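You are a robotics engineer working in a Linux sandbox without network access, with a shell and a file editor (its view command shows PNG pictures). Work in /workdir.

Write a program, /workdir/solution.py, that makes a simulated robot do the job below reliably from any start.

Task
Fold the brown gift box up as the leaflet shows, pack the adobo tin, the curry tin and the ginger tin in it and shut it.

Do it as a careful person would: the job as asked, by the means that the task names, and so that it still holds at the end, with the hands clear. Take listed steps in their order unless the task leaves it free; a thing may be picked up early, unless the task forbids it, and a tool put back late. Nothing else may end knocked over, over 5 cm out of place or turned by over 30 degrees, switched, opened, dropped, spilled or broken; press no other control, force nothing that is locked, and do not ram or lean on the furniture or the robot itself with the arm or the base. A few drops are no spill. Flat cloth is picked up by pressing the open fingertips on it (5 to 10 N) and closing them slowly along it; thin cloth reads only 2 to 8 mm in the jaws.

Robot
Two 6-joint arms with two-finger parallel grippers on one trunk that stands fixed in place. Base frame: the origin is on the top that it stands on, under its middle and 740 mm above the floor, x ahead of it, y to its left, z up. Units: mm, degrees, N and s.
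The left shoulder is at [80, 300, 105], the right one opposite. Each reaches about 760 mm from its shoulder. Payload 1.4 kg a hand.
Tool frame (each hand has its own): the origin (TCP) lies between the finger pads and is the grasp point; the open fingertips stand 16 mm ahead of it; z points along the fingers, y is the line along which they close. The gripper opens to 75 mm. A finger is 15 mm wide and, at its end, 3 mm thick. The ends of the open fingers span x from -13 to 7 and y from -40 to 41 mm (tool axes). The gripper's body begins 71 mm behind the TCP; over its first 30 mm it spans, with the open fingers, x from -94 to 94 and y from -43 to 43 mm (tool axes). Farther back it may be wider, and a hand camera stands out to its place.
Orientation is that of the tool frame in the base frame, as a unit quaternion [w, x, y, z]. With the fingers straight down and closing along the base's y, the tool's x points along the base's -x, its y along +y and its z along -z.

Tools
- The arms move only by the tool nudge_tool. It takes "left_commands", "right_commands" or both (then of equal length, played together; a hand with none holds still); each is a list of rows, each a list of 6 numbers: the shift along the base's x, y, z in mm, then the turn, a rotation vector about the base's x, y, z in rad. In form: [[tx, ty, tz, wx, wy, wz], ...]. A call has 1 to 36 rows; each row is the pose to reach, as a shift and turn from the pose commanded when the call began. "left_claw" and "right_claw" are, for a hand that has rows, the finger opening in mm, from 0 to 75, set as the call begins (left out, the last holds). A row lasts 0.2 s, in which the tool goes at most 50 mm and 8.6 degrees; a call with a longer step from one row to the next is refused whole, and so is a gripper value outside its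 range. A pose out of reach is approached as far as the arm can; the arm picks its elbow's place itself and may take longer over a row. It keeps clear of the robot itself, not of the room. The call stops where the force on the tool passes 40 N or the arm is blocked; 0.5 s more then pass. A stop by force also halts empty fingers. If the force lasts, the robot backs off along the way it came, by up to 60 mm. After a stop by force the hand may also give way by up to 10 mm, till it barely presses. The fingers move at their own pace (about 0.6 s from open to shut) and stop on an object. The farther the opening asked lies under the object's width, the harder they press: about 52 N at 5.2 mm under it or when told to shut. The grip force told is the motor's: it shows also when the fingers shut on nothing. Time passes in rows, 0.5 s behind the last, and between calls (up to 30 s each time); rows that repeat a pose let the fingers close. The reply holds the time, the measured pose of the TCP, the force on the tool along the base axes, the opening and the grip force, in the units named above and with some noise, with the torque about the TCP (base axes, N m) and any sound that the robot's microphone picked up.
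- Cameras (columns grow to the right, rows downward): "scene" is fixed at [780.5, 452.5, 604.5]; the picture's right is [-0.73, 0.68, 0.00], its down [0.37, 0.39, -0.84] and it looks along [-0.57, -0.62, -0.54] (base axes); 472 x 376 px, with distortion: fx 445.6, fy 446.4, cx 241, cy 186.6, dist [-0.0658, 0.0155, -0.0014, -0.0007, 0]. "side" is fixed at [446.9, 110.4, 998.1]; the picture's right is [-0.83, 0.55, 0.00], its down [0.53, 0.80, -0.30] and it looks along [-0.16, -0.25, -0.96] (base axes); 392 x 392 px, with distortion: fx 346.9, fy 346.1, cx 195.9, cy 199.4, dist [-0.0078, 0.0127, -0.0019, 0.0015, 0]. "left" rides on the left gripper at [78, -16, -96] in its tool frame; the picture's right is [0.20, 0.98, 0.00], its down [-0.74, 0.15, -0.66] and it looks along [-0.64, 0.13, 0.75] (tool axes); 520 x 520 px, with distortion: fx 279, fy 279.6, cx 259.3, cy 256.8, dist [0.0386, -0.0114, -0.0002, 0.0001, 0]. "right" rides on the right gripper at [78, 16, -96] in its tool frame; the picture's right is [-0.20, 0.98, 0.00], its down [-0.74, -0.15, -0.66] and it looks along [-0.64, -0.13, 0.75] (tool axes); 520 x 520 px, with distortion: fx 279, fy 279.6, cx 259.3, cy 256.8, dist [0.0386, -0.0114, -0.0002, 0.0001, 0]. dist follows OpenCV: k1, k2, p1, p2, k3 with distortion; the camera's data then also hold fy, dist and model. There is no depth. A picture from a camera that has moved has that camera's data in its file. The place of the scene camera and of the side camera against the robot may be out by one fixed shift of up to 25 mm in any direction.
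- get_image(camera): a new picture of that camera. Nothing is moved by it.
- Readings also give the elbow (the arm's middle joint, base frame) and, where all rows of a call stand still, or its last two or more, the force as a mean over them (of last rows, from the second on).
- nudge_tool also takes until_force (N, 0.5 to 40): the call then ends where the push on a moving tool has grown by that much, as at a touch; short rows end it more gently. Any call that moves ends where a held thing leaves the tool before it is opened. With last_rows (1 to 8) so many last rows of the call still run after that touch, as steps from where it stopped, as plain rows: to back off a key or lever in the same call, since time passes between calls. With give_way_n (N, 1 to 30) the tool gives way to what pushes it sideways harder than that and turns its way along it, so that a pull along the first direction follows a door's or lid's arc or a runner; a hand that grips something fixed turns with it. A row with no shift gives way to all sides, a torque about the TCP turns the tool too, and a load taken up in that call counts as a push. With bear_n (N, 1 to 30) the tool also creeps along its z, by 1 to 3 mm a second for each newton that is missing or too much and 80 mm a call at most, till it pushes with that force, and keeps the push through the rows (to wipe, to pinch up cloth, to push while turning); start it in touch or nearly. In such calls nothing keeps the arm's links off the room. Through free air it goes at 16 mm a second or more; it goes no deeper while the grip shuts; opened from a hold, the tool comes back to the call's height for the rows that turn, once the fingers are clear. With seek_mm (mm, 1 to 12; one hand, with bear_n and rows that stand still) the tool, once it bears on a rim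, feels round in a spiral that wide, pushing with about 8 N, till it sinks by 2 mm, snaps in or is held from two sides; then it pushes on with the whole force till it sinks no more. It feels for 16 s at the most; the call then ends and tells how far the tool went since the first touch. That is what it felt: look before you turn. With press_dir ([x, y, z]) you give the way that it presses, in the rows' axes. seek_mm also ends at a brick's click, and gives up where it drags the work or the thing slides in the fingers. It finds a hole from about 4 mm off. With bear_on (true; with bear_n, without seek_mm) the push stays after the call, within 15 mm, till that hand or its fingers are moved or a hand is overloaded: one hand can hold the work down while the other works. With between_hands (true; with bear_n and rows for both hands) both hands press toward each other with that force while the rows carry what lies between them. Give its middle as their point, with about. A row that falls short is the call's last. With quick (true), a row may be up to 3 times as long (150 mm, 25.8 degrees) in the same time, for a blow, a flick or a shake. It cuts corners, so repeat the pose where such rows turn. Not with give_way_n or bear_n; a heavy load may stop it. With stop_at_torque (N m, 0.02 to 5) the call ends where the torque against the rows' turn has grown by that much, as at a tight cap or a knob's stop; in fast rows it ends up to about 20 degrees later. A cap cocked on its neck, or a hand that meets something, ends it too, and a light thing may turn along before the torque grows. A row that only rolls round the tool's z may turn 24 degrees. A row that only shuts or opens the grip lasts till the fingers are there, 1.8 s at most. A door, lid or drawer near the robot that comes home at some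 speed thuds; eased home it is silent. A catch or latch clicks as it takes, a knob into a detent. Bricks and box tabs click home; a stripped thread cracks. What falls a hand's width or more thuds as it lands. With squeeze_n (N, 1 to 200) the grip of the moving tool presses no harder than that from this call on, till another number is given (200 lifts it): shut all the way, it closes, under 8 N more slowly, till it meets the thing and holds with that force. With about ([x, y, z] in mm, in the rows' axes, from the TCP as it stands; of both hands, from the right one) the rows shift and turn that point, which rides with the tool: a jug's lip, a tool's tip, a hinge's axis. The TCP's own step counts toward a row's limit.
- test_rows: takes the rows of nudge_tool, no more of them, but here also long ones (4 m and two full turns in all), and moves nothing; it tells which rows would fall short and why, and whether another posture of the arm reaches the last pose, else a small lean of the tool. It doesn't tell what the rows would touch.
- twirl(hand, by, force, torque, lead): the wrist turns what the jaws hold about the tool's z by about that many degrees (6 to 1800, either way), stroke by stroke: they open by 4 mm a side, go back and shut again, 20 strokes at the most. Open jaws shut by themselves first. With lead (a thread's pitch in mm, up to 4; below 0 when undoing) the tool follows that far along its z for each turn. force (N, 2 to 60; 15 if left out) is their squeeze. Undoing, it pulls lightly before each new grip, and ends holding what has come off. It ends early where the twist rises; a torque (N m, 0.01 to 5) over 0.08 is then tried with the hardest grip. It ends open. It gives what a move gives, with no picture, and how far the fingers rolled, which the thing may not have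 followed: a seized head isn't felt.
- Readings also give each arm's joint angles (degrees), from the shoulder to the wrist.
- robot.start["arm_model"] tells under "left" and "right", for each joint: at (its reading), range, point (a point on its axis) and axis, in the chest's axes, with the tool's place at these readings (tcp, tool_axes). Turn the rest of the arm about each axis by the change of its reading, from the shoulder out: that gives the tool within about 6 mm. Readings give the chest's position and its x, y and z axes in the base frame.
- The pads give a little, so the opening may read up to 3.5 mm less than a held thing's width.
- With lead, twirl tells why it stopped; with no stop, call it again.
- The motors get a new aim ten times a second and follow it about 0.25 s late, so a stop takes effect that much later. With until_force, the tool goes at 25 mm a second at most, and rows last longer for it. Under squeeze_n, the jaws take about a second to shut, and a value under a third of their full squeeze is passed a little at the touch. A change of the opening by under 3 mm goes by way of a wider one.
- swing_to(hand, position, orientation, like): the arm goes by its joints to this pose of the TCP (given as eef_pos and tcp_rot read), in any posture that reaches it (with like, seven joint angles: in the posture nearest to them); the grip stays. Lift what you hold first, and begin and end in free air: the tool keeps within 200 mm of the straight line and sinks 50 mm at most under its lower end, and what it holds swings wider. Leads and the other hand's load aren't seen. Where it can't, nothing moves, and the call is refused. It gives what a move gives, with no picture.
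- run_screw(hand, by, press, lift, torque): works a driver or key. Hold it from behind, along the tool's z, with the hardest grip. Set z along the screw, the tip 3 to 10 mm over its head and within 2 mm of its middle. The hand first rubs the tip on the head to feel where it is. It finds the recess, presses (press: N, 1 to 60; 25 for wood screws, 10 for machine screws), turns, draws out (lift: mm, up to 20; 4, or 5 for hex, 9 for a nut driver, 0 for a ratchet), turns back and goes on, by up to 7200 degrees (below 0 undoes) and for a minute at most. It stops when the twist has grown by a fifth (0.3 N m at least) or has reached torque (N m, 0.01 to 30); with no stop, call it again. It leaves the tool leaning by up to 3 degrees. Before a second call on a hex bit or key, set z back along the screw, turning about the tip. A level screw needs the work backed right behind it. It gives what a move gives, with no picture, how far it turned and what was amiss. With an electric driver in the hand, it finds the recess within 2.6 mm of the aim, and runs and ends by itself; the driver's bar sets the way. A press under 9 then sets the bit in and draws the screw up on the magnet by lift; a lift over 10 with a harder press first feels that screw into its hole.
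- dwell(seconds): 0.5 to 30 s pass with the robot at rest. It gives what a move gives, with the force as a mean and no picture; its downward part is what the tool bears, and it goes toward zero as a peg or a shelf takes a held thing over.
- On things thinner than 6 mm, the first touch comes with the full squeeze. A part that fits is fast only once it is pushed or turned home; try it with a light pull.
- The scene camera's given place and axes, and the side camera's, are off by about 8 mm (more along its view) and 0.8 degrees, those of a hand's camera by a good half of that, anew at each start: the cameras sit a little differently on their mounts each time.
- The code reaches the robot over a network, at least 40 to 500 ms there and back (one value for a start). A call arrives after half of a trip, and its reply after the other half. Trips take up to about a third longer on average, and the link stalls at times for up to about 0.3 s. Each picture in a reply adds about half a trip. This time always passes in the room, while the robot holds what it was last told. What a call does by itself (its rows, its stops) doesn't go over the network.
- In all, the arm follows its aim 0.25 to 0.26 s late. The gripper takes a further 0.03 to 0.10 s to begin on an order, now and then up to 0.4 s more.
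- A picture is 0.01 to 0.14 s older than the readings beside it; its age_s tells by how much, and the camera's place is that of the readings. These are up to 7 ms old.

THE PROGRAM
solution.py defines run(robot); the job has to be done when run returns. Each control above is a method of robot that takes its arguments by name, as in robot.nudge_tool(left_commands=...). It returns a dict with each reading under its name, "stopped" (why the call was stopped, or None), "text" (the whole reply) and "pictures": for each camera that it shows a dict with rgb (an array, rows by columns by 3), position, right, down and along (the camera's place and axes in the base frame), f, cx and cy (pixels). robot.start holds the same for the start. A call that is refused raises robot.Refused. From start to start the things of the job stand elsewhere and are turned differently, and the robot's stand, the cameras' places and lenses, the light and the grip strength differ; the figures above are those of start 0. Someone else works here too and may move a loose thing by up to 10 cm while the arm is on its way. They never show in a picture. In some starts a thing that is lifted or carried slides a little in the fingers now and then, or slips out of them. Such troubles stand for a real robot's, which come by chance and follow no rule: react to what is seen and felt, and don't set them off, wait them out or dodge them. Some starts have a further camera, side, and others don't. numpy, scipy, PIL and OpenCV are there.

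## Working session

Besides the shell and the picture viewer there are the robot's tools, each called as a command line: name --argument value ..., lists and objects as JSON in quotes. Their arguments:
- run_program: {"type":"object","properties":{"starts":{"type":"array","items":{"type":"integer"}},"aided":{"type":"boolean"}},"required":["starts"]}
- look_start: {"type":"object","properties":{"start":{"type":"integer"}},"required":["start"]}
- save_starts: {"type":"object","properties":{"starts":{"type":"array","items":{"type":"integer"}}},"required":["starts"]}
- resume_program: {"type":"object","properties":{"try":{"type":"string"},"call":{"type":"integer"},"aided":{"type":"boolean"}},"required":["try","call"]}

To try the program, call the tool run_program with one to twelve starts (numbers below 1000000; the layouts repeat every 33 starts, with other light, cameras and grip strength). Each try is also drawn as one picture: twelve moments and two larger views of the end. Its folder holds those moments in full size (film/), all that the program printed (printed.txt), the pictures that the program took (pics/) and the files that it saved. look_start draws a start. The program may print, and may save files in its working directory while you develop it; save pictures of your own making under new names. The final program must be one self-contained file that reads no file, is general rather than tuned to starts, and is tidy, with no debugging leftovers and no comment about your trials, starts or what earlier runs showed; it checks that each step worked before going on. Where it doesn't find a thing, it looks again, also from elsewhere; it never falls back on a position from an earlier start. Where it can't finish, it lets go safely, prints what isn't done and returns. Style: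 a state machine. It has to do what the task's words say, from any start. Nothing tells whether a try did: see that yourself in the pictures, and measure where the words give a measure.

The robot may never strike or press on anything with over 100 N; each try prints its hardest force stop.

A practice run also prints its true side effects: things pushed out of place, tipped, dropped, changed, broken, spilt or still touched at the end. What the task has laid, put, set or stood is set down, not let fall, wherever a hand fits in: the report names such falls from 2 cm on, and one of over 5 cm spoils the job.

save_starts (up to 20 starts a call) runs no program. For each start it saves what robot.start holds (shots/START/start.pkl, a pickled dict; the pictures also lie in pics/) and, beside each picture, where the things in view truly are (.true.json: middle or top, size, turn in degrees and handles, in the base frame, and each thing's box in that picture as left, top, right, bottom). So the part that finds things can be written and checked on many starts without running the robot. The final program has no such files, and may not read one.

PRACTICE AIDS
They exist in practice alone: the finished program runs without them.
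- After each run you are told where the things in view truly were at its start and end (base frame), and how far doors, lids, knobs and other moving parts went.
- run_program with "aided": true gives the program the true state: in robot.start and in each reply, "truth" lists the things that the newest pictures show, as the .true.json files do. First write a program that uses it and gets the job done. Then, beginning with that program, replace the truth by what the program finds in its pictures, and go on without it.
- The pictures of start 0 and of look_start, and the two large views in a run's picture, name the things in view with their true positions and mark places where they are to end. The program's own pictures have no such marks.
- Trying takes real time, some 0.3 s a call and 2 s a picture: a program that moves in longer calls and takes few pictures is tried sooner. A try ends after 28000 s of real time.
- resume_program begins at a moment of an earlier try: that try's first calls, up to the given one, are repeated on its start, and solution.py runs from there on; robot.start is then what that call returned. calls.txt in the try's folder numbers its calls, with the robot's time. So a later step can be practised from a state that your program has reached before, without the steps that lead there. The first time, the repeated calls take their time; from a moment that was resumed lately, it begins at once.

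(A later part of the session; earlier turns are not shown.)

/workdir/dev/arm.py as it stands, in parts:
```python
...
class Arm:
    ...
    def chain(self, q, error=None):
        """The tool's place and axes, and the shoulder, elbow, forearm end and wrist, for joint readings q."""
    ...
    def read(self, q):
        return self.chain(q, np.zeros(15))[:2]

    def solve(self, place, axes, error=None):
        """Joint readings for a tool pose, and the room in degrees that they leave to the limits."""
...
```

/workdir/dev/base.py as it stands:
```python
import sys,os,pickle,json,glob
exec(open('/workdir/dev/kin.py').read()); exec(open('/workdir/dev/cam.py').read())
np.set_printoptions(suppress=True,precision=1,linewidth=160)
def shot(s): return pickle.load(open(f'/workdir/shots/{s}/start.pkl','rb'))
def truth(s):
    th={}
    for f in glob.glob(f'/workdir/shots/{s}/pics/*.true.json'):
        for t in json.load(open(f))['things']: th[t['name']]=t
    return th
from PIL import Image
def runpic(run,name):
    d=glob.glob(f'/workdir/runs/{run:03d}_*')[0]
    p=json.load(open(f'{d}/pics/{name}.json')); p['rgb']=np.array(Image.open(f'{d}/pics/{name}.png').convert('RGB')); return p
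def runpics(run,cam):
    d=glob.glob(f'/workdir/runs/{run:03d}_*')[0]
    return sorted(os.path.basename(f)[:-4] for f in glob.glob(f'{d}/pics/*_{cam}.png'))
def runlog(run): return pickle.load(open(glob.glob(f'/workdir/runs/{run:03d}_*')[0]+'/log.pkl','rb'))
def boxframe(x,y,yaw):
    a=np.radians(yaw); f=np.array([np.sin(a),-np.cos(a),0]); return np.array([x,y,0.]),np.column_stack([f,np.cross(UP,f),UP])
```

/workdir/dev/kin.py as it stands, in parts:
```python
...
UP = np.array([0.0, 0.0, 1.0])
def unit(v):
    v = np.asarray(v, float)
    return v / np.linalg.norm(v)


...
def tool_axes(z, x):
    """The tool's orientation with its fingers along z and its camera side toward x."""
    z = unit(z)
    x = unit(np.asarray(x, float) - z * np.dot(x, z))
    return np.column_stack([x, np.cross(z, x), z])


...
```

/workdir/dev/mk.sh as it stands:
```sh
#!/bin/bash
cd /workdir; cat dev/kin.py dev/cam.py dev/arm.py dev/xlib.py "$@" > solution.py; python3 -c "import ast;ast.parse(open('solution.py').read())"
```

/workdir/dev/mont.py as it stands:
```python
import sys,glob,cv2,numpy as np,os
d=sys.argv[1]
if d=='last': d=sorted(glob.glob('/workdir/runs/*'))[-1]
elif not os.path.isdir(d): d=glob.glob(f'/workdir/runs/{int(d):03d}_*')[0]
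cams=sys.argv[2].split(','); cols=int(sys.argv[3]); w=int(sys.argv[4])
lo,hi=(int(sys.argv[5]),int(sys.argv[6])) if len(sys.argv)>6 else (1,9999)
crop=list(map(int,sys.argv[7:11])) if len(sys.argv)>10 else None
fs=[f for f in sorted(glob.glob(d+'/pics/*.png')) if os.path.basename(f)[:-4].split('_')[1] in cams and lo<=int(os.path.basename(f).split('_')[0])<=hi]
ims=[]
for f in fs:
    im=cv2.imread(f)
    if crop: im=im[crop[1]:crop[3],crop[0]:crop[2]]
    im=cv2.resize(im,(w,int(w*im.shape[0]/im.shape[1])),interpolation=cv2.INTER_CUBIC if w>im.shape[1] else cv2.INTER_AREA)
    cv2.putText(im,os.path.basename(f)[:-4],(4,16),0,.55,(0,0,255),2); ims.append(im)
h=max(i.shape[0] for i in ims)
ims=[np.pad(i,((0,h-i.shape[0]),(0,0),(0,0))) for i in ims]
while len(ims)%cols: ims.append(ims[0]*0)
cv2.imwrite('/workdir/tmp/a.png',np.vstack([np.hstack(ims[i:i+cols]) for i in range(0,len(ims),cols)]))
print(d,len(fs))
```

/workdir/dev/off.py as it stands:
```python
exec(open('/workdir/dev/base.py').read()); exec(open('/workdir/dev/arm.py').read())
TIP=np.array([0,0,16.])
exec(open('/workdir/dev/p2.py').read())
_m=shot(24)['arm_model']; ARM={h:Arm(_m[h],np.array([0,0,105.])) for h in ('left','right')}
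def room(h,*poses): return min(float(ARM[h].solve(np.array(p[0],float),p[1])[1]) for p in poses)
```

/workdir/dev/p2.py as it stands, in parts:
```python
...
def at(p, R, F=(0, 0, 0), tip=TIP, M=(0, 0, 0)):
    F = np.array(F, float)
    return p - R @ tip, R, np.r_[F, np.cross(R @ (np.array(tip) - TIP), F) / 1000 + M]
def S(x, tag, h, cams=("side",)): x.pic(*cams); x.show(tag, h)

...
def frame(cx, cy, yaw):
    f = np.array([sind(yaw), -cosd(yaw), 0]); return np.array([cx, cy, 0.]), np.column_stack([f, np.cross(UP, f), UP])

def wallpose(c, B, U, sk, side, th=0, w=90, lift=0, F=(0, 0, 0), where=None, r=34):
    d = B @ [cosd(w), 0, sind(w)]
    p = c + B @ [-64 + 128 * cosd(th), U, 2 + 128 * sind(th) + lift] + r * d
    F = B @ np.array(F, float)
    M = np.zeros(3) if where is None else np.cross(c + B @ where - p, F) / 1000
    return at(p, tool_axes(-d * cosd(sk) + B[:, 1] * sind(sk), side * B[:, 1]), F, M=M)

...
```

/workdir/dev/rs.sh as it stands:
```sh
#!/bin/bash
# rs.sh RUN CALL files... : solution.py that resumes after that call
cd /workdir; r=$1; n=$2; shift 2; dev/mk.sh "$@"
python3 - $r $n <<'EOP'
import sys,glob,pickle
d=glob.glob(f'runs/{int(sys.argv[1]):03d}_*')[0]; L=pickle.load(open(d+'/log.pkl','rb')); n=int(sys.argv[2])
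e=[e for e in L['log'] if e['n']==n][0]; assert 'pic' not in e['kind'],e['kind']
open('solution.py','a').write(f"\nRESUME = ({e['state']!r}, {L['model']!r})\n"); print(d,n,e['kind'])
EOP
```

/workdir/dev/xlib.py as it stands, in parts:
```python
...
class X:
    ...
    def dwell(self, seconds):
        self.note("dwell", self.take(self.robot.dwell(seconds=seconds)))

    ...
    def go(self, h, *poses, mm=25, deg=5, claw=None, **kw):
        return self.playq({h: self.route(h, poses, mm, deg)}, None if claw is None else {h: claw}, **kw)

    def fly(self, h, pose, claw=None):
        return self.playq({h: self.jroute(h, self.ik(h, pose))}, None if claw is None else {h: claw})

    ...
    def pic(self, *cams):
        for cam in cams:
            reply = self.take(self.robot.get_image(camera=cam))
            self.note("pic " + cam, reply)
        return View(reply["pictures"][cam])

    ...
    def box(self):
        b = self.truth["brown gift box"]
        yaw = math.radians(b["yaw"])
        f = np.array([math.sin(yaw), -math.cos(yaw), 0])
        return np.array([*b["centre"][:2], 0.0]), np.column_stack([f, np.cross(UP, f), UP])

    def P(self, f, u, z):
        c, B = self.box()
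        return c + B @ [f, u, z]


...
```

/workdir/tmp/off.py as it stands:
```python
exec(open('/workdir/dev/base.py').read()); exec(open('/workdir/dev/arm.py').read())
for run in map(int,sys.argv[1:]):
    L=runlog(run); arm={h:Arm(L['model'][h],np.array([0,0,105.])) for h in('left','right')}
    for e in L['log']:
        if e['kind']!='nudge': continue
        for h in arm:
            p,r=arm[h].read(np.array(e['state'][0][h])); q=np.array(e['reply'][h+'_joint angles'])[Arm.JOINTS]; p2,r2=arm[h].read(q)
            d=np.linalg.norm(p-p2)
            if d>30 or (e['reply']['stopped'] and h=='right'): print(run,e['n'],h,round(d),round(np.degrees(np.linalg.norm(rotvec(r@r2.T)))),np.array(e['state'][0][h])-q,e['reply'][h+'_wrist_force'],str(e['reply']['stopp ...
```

View /workdir/tmp/a.png

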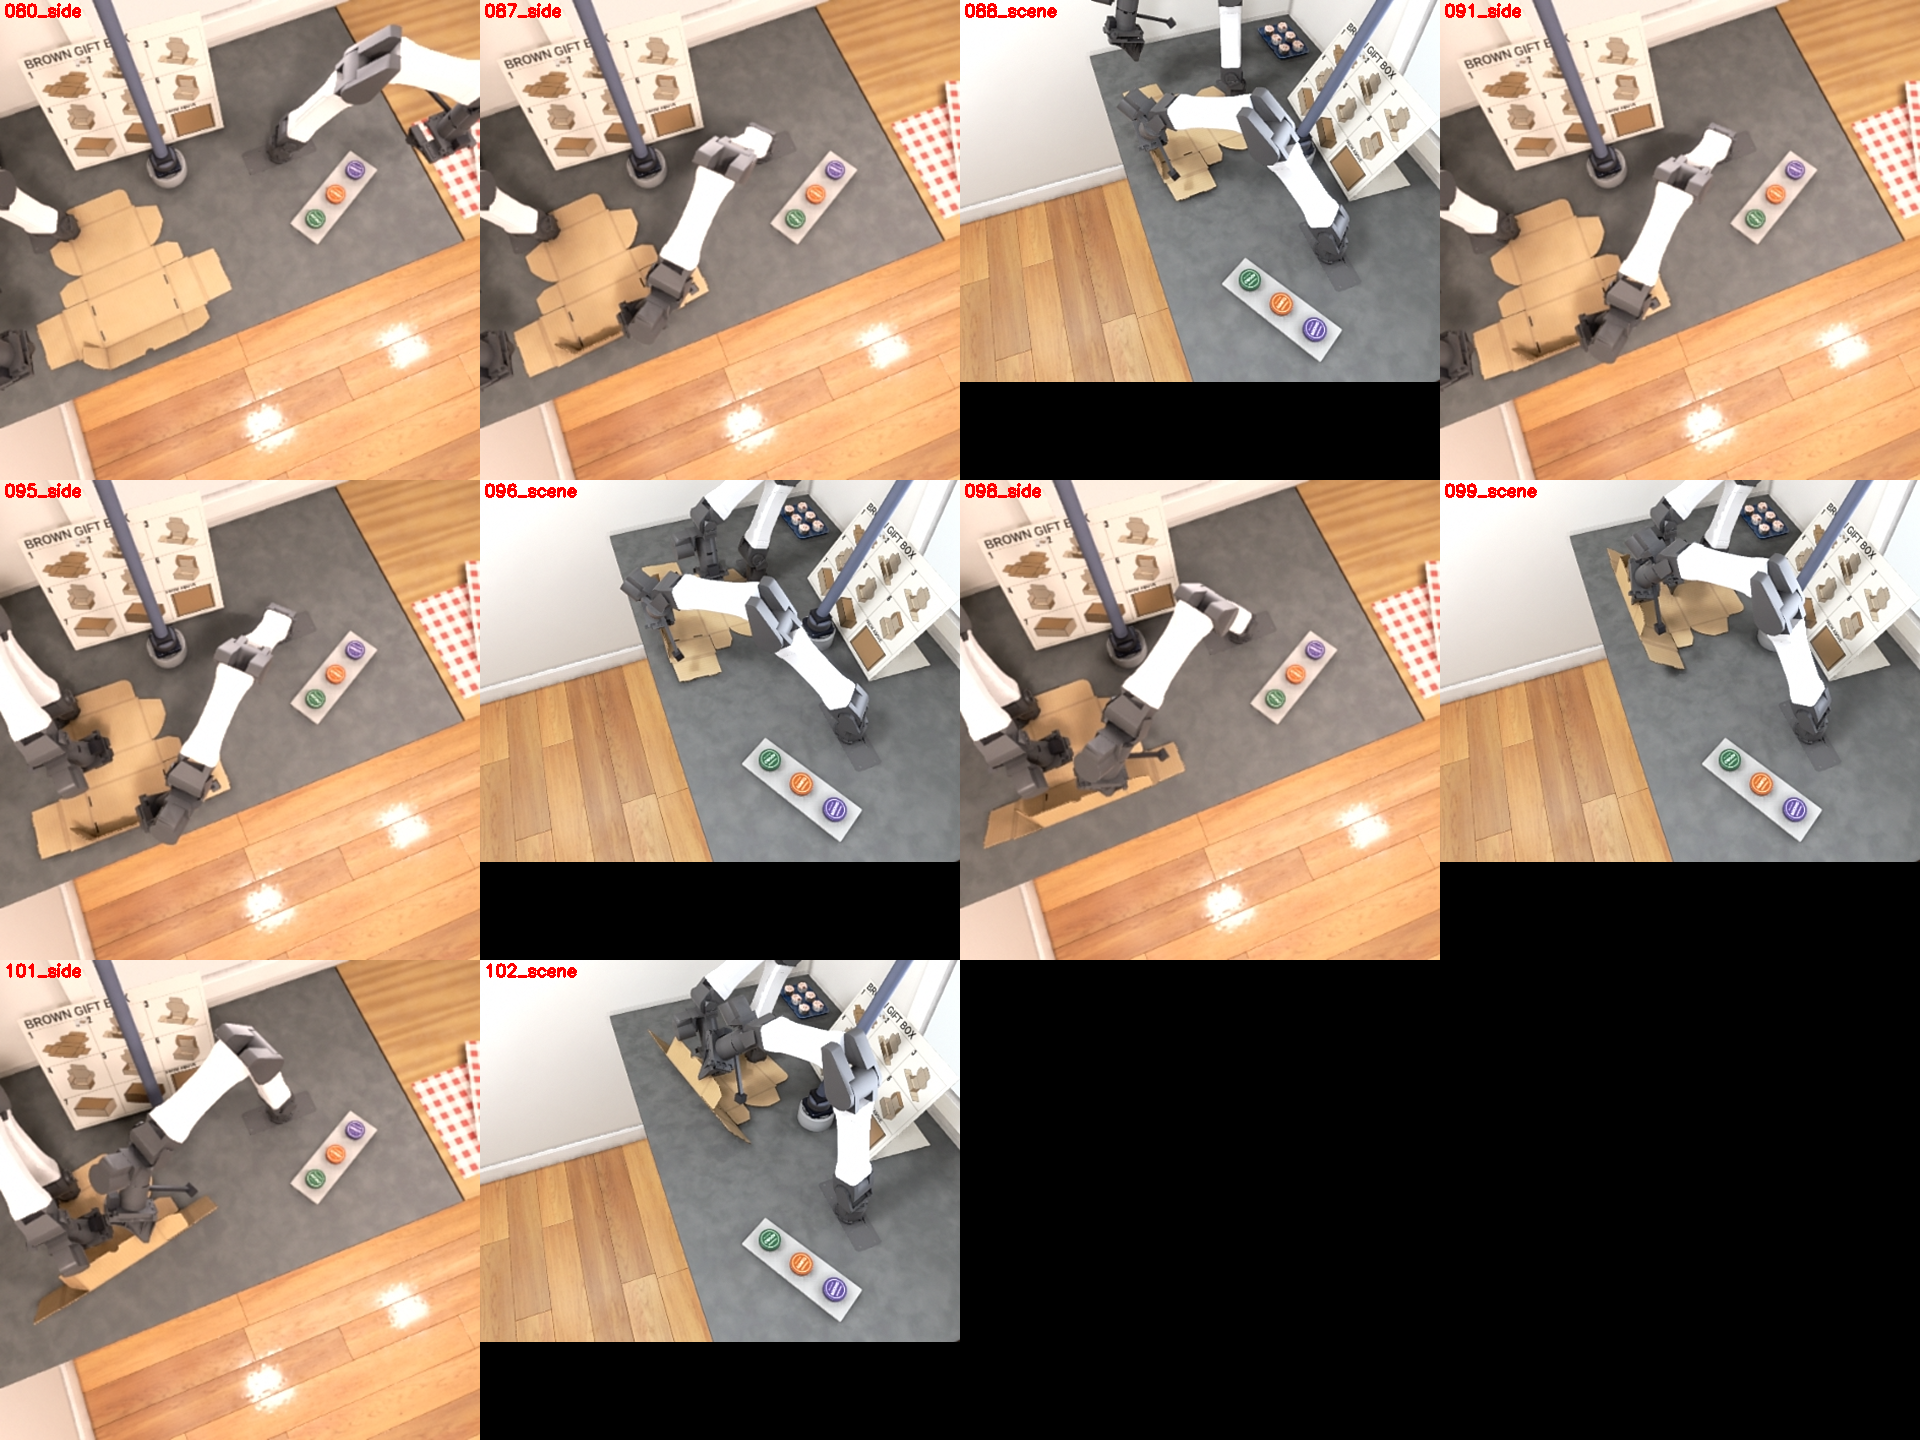

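```bash
cd /workdir; cat > dev/e20.py <<'EOF'
def main(x):
    x.pic("side"); h = "right"; g = "left"; U = 55; sk = -38
    c, B = x.box(); f, u = B[:, 0], B[:, 1]
    R = tool_axes(-UP + 0.36 * u + 0.2 * f, -u); p = x.P(-108, -50, 3)
    x.fly(h, at(p + UP * 70, R)[:2], claw=0); x.go(h, at(p + UP * 10, R), at(p, R), at(p, R, -UP * 15), mm=15); S(x, "N press", h, ("side",))
    T = lambda th, w, F=(0, 0, 0): wallpose(c, B, U, sk, 1, th, w, F=F)
    x.go(g, T(0, 90), T(20, 90), T(45, 90, (-1, 0, -1)), mm=15); S(x, "45", g, ("side", "scene"))
    x.go(g, T(70, 92, (-2, 0, -2)), T(86, 96, (-2, 0, -6)), mm=15); S(x, "86", g, ("side", "scene"))
    x.go(h, at(p, R), at(p - R[:, 2] * 30, R), at(p + UP * 90 - u * 150 - f * 10, tool_axes(R[:, 2], -u - f))); S(x, "N off", h)
    x.go(g, T(110, 120, (-2, 0, -7)), T(125, 135, (-1, 0, -7)), T(140, 150, (0, 0, -6)), mm=15); S(x, "140", g, ("side", "scene"))
    x.dwell(30)
    x.go(g, T(120, 135, (0, 0, -3)), T(90, 120, (0, 0, -1)), T(60, 110), T(30, 100), T(0, 90), mm=15); S(x, "down", g, ("side", "scene"))
EOF
dev/rs.sh 39 68 dev/p2.py dev/e20.py
```

```text
runs/039_start24 68 nudge
```

resume_program --try "039_start24" --call 68 --aided true

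```text
start 24: the program ran to its end; ended at 168 s after 19 calls; force stops 0; side effects: gift box front is still touched; gift box flap is still touched; picture: runs/040_start24/film.png
truly, at the start (base frame, mm): brown gift box middle [325.0, 6.0, 2.0], turned 112.0 degrees; adobo tin middle [277.0, 308.0, 17.0], turned 20.0 degrees; brown gift box inside top [321.0, 4.0, 3.0], turned 112.0 degrees; curry tin middle [234.0, 385.0, 17.0], turned 29.0 degrees; ginger tin middle [192.0, 462.0, 17.0], turned 38.0 degrees; brown gift box left inner wall middle [401.0, -187.0, 2.0], turned to 0.0 degrees (shut 90.0, open 0.0); brown gift box left wall top middle [388.0, -154.0, 2.0], turned to 0.0 degrees (shut 90.0, open 0.0); brown gift box left outer wall middle [375.0, -121.0, 2.0], turned to 0.0 degrees (shut 90.0, open 0.0); brown gift box left back ear middle [284.0, -149.0, 2.0], turned to 0.0 degrees (shut 90.0, open 0.0); brown gift box left front ear middle [461.0, -79.0, 2.0], turned to -0.0 degrees (shut 90.0, open 0.0); white tin board middle [234.0, 385.0, 4.0], turned 29.0 degrees; brown gift box left lid wing middle [189.0, -173.0, 2.0], turned to 0.0 degrees (shut 90.0, open 0.0); brown gift box back wall middle [235.0, -30.0, 2.0], turned to -0.0 degrees (shut 90.0, open 0.0); brown gift box front wall middle [414.0, 41.0, 2.0], turned to 0.0 degrees (shut 90.0, open 0.0); brown gift box lid middle [147.0, -65.0, 2.0], turned to -0.0 degrees (shut 90.0, open 0.0); brown gift box tuck flap middle [62.0, -99.0, 2.0], turned to -0.0 degrees (shut 90.0, open 0.0)
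truly, at the end (base frame, mm): brown gift box middle [348.0, -221.0, 8.0], turned 90.0 degrees; adobo tin middle [277.0, 308.0, 17.0], turned 20.0 degrees; brown gift box inside top [344.0, -221.0, 9.0], turned 90.0 degrees; curry tin middle [234.0, 385.0, 17.0], turned 29.0 degrees; ginger tin middle [192.0, 462.0, 17.0], turned 38.0 degrees; brown gift box right front ear middle [414.0, -92.0, 43.0], turned to -0.3 degrees (shut 90.0, open 0.0); brown gift box front wall middle [415.0, -220.0, 45.0], turned to 81.1 degrees (shut 90.0, open 0.0); brown gift box right outer wall middle [348.0, -85.0, 7.0], turned to 0.8 degrees (shut 90.0, open 0.0); brown gift box left back ear middle [254.0, -349.0, 9.0], turned to 1.1 degrees (shut 90.0, open 0.0); brown gift box right wall top middle [348.0, -49.0, 7.0], turned to -0.1 degrees (shut 90.0, open 0.0); brown gift box left lid wing middle [157.0, -337.0, 22.0], turned to 1.3 degrees (shut 90.0, open 0.0); brown gift box left inner wall middle [349.0, -428.0, 11.0], turned to 1.0 degrees (shut 90.0, open 0.0); brown gift box right inner wall middle [348.0, -14.0, 7.0], turned to -0.0 degrees (shut 90.0, open 0.0); brown gift box left wall top middle [349.0, -393.0, 9.0], turned to 0.9 degrees (shut 90.0, open 0.0); brown gift box left outer wall middle [349.0, -357.0, 9.0], turned to -0.0 degrees (shut 90.0, open 0.0); brown gift box right back ear middle [254.0, -92.0, 7.0], turned to 0.3 degrees (shut 90.0, open 0.0)
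truly, parts that move: brown gift box left inner wall turns from 90 (shut) to 0 (open) degrees: 0 at the start, 0 to 1.5 on the way, 1 at the end; brown gift box left wall top turns from 90 (shut) to 0 (open) degrees: 0 at the start, 0 to 1.9 on the way, 0.9 at the end; brown gift box left outer wall turns from 90 (shut) to 0 (open) degrees: 0 at the start, -9 to 1.1 on the way, -0 at the end; brown gift box left back ear turns from 90 (shut) to 0 (open) degrees: 0 at the start, 0 to 1.4 on the way, 1.1 at the end; brown gift box left front ear turns from 90 (shut) to 0 (open) degrees: -0 at the start, -0 to 48.6 on the way, 21.7 at the end; brown gift box left lid wing turns from 90 (shut) to 0 (open) degrees: 0 at the start, 0 to 1.4 on the way, 1.3 at the end; brown gift box back wall turns from 90 (shut) to 0 (open) degrees: -0 at the start, -0 to 78.2 on the way, 43.4 at the end; brown gift box front wall turns from 90 (shut) to 0 (open) degrees: 0 at the start, 0 to 111.1 on the way, 81.1 at the end
72 N press r tip=[-121.9  -53.3    0.8] err=[-12.7  -3.4  -2.2] rot=[-1.  3. -0.] gap=0 box 346,-217,5 y89 t3 bw=3 fw=86 lbe=1 lfe=48 llw=1 low=1 rfe=1
75 45 l tip=[ 50.   57.5 123. ] err=[10.5  0.8 -3.5] rot=[-1. -2. -1.] gap=2 box 330,-216,48 y89 t40 bw=36 fw=51 lbe=1 lfe=48 llw=1 low=1 l=4 rfe=1
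78 86 l tip=[  6.5  57.7 160.7] err=[11.2  4.6 -2.8] rot=[ 1. -2.  1.] gap=2 box 291,-213,64 y91 t78 bw=78 fw=20 lbe=1 lfe=48 llw=1 low=1 l=1 rfe=1
80 N off r tip=[ -13.  -214.    90.9] err=[-1.5  0.7 -2.1] rot=[ 1.  0. -0.] gap=0 box 230,-200,60 y92 t48 bw=46 fw=44 lbe=1 lfe=27 llw=1 l=1 rfe=1
   !! 81 [" as far as the arm can: row 13 (row 13: the arm would meet the robot's body; short by 10.0 mm and 5.0 degrees)"]
83 140 l tip=[25.6 60.9 93.2] err=[ 4.1  1.9 -8. ] rot=[0. 8. 0.] gap=2 box 131,-219,41 y90 t33 bw=44 fw=109 lbe=1 lfe=28 liw=2 llw=1 low=-9 lwt=2 l=1 rfe=1 row=1
87 down l tip=[70.5 61.7 47.5] err=[10.5  0.7 11.5] rot=[0. 4. 0.] gap=2 box 348,-221,8 y90 t5 bw=43 fw=81 lbe=1 lfe=22 liw=1 llw=1 lwt=1 l=1 row=1
```

```bash
cd /workdir
cat > dev/e20.py <<'EOF'
def main(x):
    x.pic("side"); h = "right"; g = "left"; U = 55; sk = -38
    c, B = x.box(); f, u = B[:, 0], B[:, 1]
    R = tool_axes(-UP + 0.36 * u + 0.2 * f, -u); p = x.P(-102, -50, 3)
    x.fly(h, at(p + UP * 70, R)[:2], claw=0); x.go(h, at(p + UP * 10, R), at(p, R), at(p, R, -UP * 15), mm=15); S(x, "N press", h, ("side",))
    T = lambda th, w, F=(0, 0, 0), s=0: wallpose(c + f * s, B, U, sk, 1, th, w, F=F)
    x.go(g, T(0, 90), T(20, 90), T(45, 90, (-2, 0, -1)), T(70, 92, (-3.5, 0, -4)), T(92, 105, (-3, 0, -12)), mm=15); S(x, "92", g, ("side", "scene"))
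    x.go(h, at(p, R), at(p - R[:, 2] * 30, R), at(p + UP * 90 - u * 170 - f * 10, tool_axes(R[:, 2], -u - f))); S(x, "N off", h)
    s = 415 - (c[0] - 64)
    x.go(g, T(105, 118, (-1, 0, -10)), T(115, 128, (1, 0, -6), s * .2), T(120, 132, (1, 0, -5), s * .9), mm=15); S(x, "120", g, ("side", "scene"))
    x.go(g, T(135, 145, (0, 0, -5), s), T(150, 157, (0, 0, -5), s), mm=15); S(x, "150", g, ("side", "scene"))
    x.dwell(30)
    x.go(g, T(125, 140, (0, 0, -2), s), T(90, 120, (0, 0, -1), s), T(60, 100, (0, 0, -1), s - 64), T(30, 90, (0, 0, -1), s - 111), T(0, 90, (0, 0, -4), s - 128), mm=15); S(x, "down", g, ("side", "scene"))
EOF
dev/rs.sh 39 68 dev/p2.py dev/e20.py
```

```text
runs/039_start24 68 nudge
```

resume_program --try "039_start24" --call 68 --aided true

```text
start 24: the program ran to its end; ended at 163 s after 16 calls; force stops 0; side effects: gift box front is still touched; picture: runs/041_start24/film.png
truly, at the start (base frame, mm): brown gift box middle [325.0, 6.0, 2.0], turned 112.0 degrees; adobo tin middle [277.0, 308.0, 17.0], turned 20.0 degrees; brown gift box inside top [321.0, 4.0, 3.0], turned 112.0 degrees; curry tin middle [234.0, 385.0, 17.0], turned 29.0 degrees; ginger tin middle [192.0, 462.0, 17.0], turned 38.0 degrees; brown gift box left inner wall middle [401.0, -187.0, 2.0], turned to 0.0 degrees (shut 90.0, open 0.0); brown gift box left wall top middle [388.0, -154.0, 2.0], turned to 0.0 degrees (shut 90.0, open 0.0); brown gift box left outer wall middle [375.0, -121.0, 2.0], turned to 0.0 degrees (shut 90.0, open 0.0); brown gift box left back ear middle [284.0, -149.0, 2.0], turned to 0.0 degrees (shut 90.0, open 0.0); brown gift box left front ear middle [461.0, -79.0, 2.0], turned to -0.0 degrees (shut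 90.0, open 0.0); white tin board middle [234.0, 385.0, 4.0], turned 29.0 degrees; brown gift box left lid wing middle [189.0, -173.0, 2.0], turned to 0.0 degrees (shut 90.0, open 0.0); brown gift box back wall middle [235.0, -30.0, 2.0], turned to -0.0 degrees (shut 90.0, open 0.0); brown gift box front wall middle [414.0, 41.0, 2.0], turned to 0.0 degrees (shut 90.0, open 0.0); brown gift box lid middle [147.0, -65.0, 2.0], turned to -0.0 degrees (shut 90.0, open 0.0); brown gift box tuck flap middle [62.0, -99.0, 2.0], turned to -0.0 degrees (shut 90.0, open 0.0)
truly, at the end (base frame, mm): brown gift box middle [238.0, -214.0, 22.0], turned 88.0 degrees; adobo tin middle [277.0, 308.0, 17.0], turned 20.0 degrees; brown gift box inside top [233.0, -214.0, 22.0], turned 88.0 degrees; curry tin middle [234.0, 385.0, 17.0], turned 29.0 degrees; ginger tin middle [192.0, 462.0, 17.0], turned 38.0 degrees; brown gift box right front ear middle [276.0, -87.0, 57.0], turned to -2.1 degrees (shut 90.0, open 0.0); brown gift box front wall middle [269.0, -215.0, 56.0], turned to 136.0 degrees (shut 90.0, open 0.0); brown gift box right outer wall middle [243.0, -78.0, 22.0], turned to -0.0 degrees (shut 90.0, open 0.0); brown gift box left inner wall middle [229.0, -421.0, 24.0], turned to 1.1 degrees (shut 90.0, open 0.0); brown gift box left wall top middle [231.0, -386.0, 22.0], turned to 1.0 degrees (shut 90.0, open 0.0); brown gift box right wall top middle [244.0, -42.0, 22.0], turned to -0.1 degrees (shut 90.0, open 0.0); brown gift box left front ear middle [266.0, -344.0, 57.0], turned to -2.0 degrees (shut 90.0, open 0.0); brown gift box left outer wall middle [232.0, -350.0, 22.0], turned to 0.2 degrees (shut 90.0, open 0.0); brown gift box right back ear middle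 [151.0, -82.0, 7.0], turned to 0.8 degrees (shut 90.0, open 0.0); brown gift box back wall middle [145.0, -210.0, 7.0], turned to 27.1 degrees (shut 90.0, open 0.0); brown gift box right inner wall middle [246.0, -7.0, 22.0], turned to -0.0 degrees (shut 90.0, open 0.0)
truly, parts that move: brown gift box left inner wall turns from 90 (shut) to 0 (open) degrees: 0 at the start, 0 to 1.2 on the way, 1.1 at the end; brown gift box left wall top turns from 90 (shut) to 0 (open) degrees: 0 at the start, 0 to 1.1 on the way, 1 at the end; brown gift box left outer wall turns from 90 (shut) to 0 (open) degrees: 0 at the start, 0 to 3 on the way, 0.2 at the end; brown gift box left back ear turns from 90 (shut) to 0 (open) degrees: 0 at the start, 0 to 2.4 on the way, 1.1 at the end; brown gift box left front ear turns from 90 (shut) to 0 (open) degrees: -0 at the start, -2 to 48.2 on the way, -2 at the end; brown gift box left lid wing turns from 90 (shut) to 0 (open) degrees: 0 at the start, 0 to 1.4 on the way, 1.3 at the end; brown gift box back wall turns from 90 (shut) to 0 (open) degrees: -0 at the start, -0 to 72.1 on the way, 27.1 at the end; brown gift box front wall turns from 90 (shut) to 0 (open) degrees: 0 at the start, 0 to 136 on the way, 136 at the end
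72 N press r tip=[-114.9  -55.2    0.7] err=[-11.8  -4.4  -2.3] rot=[-1.  3. -1.] gap=0 box 346,-216,5 y89 t3 bw=3 fw=86 lbe=1 lfe=48 llw=1 low=1 rfe=1
75 92 l tip=[  4.5  58.2 153.6] err=[25.4  8.2 -9.2] rot=[ 2. -2.  4.] gap=2 box 292,-208,63 y95 t72 bw=72 fw=36 lbe=1 lfe=48 llw=1 low=2 l=1 rfe=1
77 N off r tip=[  17.1 -245.7   90.8] err=[-1.   1.5 -2.2] rot=[ 1.  1. -0.] gap=0 box 201,-189,49 y93 t32 bw=35 fw=67 lbe=2 lfe=24 llw=1 low=3 l=1 rfe=1
80 120 l tip=[ 36.8  59.9 106.3] err=[ -9.2  10.2 -31.9] rot=[ 4.  4. -0.] gap=2 box 267,-208,42 y88 t34 bw=35 fw=93 lbe=1 lfe=24 liw=1 llw=1 low=1 lwt=1 l=1 rfe=1
83 150 l tip=[29.4 60.7 56. ] err=[ -3.5   5.5 -23.3] rot=[ 2.  3. -0.] gap=2 box 238,-214,22 y88 t18 bw=27 fw=136 lbe=1 lfe=-1 liw=1 llw=1 lwt=1 l=1 rbe=1 rfe=-1
UNREACHABLE left [ 412.9 -150.1  124.1] z=[ 0.  -0.6 -0.8] q=[ 48.4  54.6  28.1  63.8  66.4 -36.4] room=0.6
```

```bash
cd /workdir; rm -f tmp/a.png; python3 dev/mont.py last side,scene 3 640 94 99 0 0 300 392
```

```text
/workdir/runs/041_start24 1
```

View /workdir/tmp/a.png

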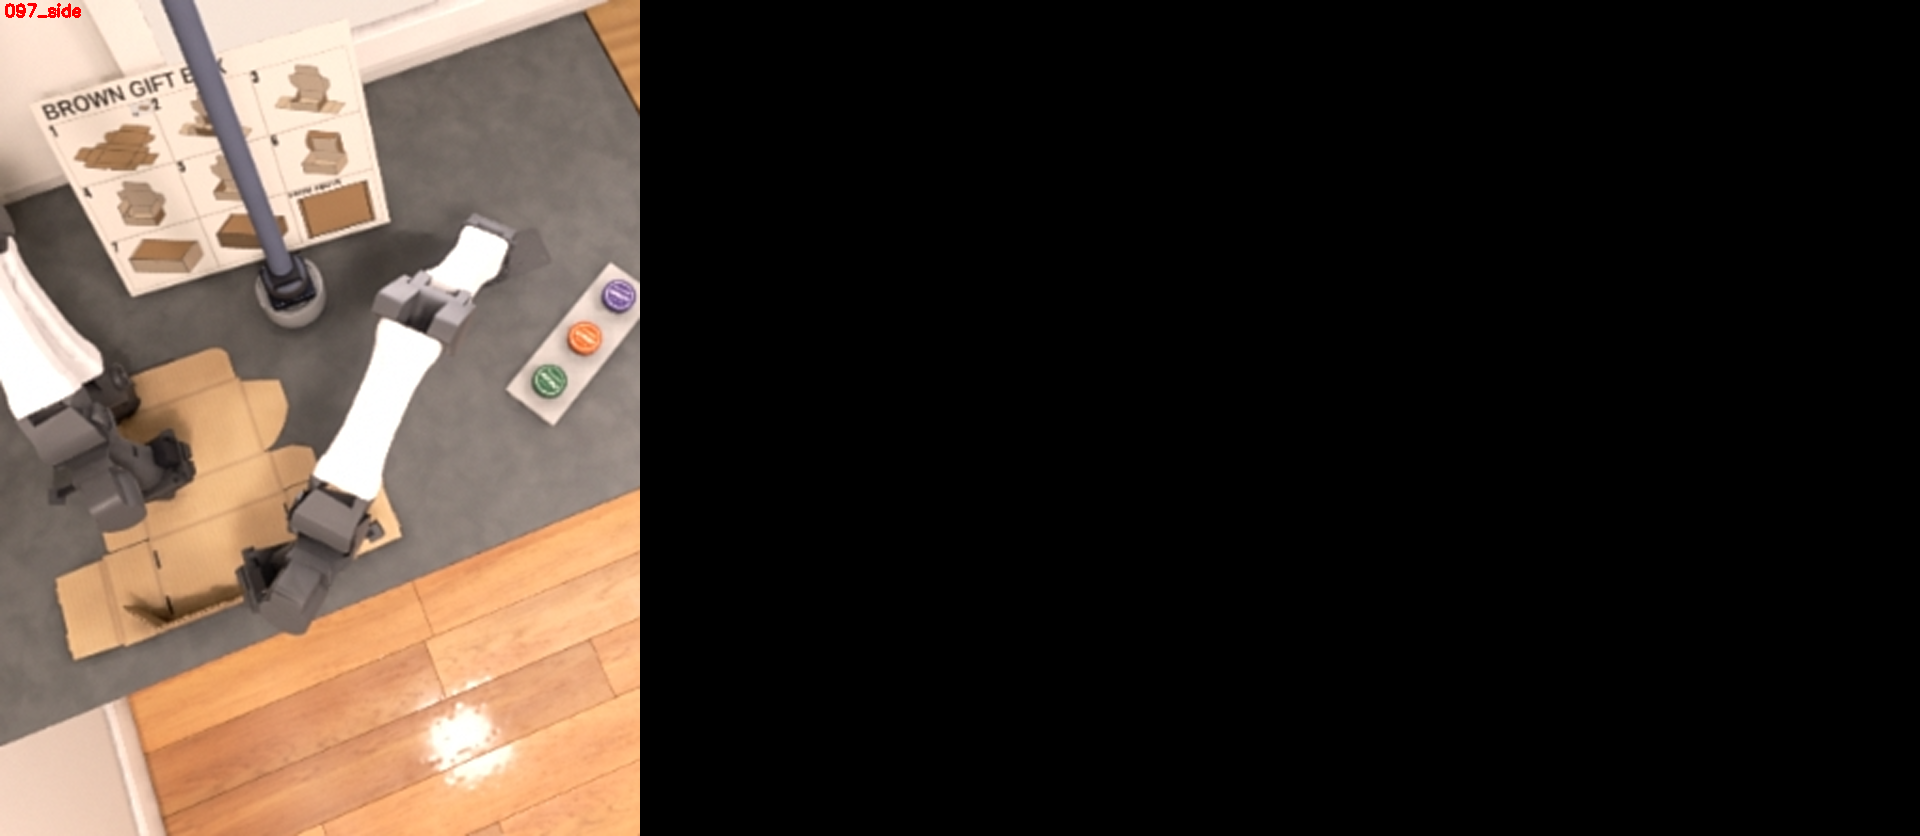

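```bash
cd /workdir; ls runs/041_start24/pics | grep png | tail -12 | tr '\n' ' '; rm -f tmp/a.png; python3 dev/mont.py last side,scene 2 700 100 102 0 0 300 376
```

```text
093_side.png 097_side.png 100_side.png 101_scene.png 103_side.png 106_side.png 107_scene.png 109_side.png 110_scene.png /workdir/runs/041_start24 2
```

View /workdir/tmp/a.png

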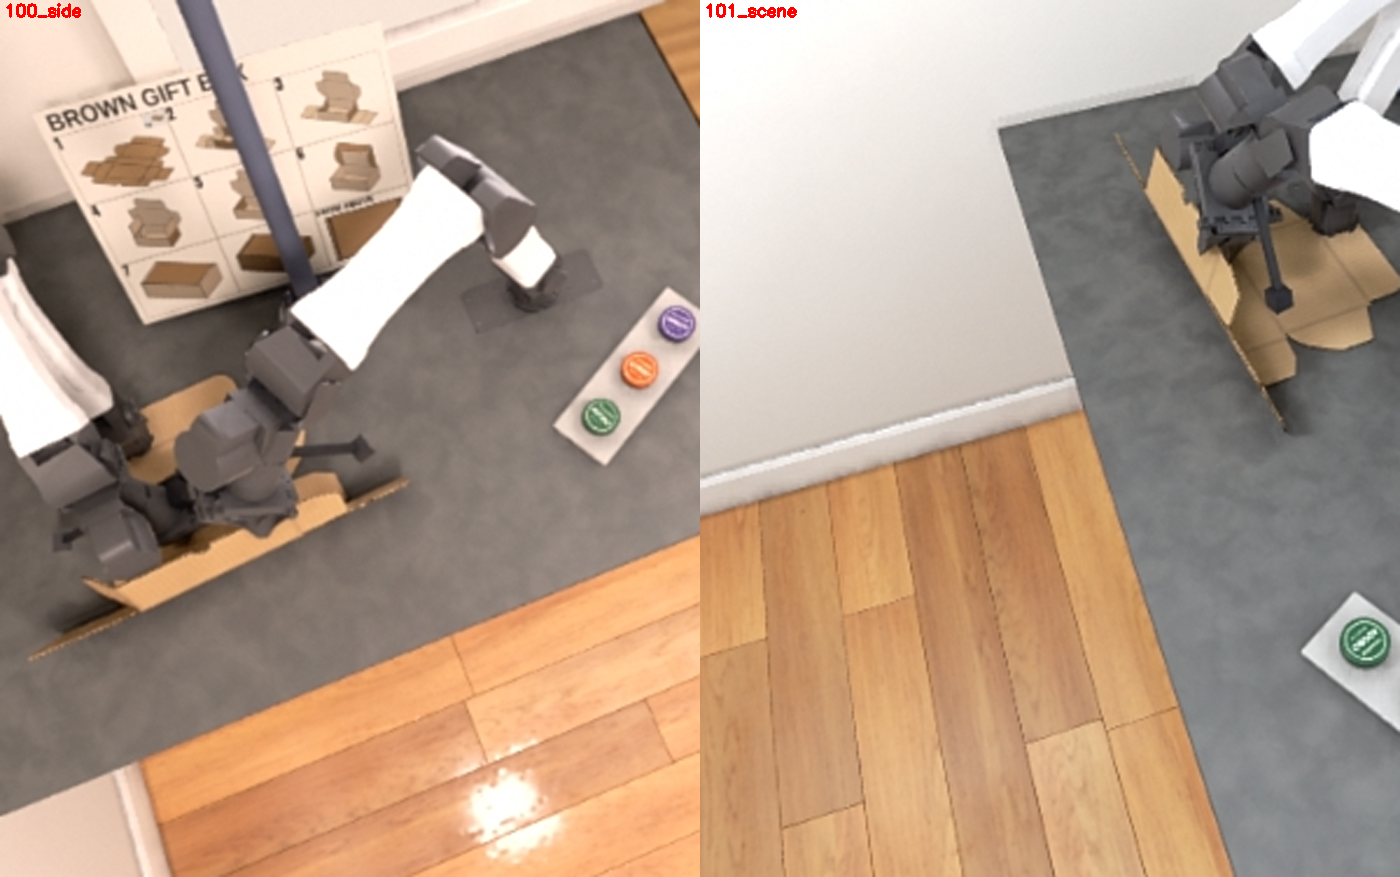

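```bash
cd /workdir
cat > tmp/s3.py <<'EOF'
exec(open('dev/off.py').read())
for x0,y0,yaw in ((390,-215,112),(370,-215,112),(370,-285,112),(380,-160,112),(380,-160,100),(370,-285,120),(400,-200,120)):
    c,B=frame(x0,y0,yaw); f,u=B[:,0],B[:,1]
    print(x0,y0,yaw,'F',[int(room('left',wallpose(c,B,55,sk,1,0,90))) for sk in (-38,-45)],end=' N: ')
    for pf,pu in ((-175,-50),(-175,-110),(-150,-70)):
      for lu,lf in ((.36,.1),(.5,0.0),(.3,.3)):
        R=tool_axes(-UP+lu*u+lf*f,-u-0.4*f); p=c+B@[pf,pu,3]; P=at(p,R)
        q,r=ARM['right'].solve(P[0],P[1]); pts=ARM['right'].chain(q)[2]; w=pts[-1]; ax=np.cross(np.cross(UP,unit((w-[60,-300,0])*[1,1,0])),unit(pts[-1]-pts[-2]))*-1
        print(f"{int(r)}/{int(np.hypot(w[0]-60,w[1]+300))}/{int((w+90*ax-c)@f)}",end=' ')
      print('|',end=' ')
    print()
print(ARM['right'].links,ARM['right'].shoulder)
EOF
python3 tmp/s3.py
```

```text
390 -215 112 F [53, 68] N: 12/200/-104 11/228/-89 8/164/-143 | 0/240/-116 0/269/-100 -5/208/-158 | 12/232/-79 11/260/-64 8/196/-118 | 
370 -215 112 F [56, 70] N: 11/180/-105 9/209/-90 5/145/-146 | -1/222/-119 0/252/-102 -8/191/-162 | 11/212/-80 9/241/-65 6/177/-120 | 
370 -285 112 F [12, 57] N: -7/210/-127 -6/240/-109 -17/182/-173 | -15/263/-137 -12/291/-118 -24/237/-182 | -5/241/-99 -4/270/-82 -13/211/-142 | 
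380 -160 112 F [60, 70] N: 29/184/-91 25/210/-76 24/145/-129 | 13/212/-103 11/241/-88 9/176/-142 | 26/214/-68 23/241/-52 25/176/-106 | 
380 -160 100 F [51, 60] N: 28/163/-86 32/182/-67 20/128/-128 | 31/171/-90 26/196/-74 22/132/-128 | 33/188/-61 32/210/-43 23/151/-101 | 
370 -285 120 F [30, 65] N: -16/237/-139 -13/265/-120 -26/212/-186 | -21/292/-146 -18/320/-126 -30/270/-191 | -13/266/-110 -11/295/-91 -22/240/-154 | 
400 -200 120 F [58, 72] N: 5/230/-111 5/259/-95 0/195/-151 | -3/274/-122 -2/303/-105 -10/243/-163 | 6/261/-85 5/291/-69 1/227/-125 | 
[[ -0.1   0.  264. ]
 [245.1   0.   60. ]
 [ 74.    0.    0. ]
 [166.4  -0.  -44. ]] [ 20.   0. 105.]
```

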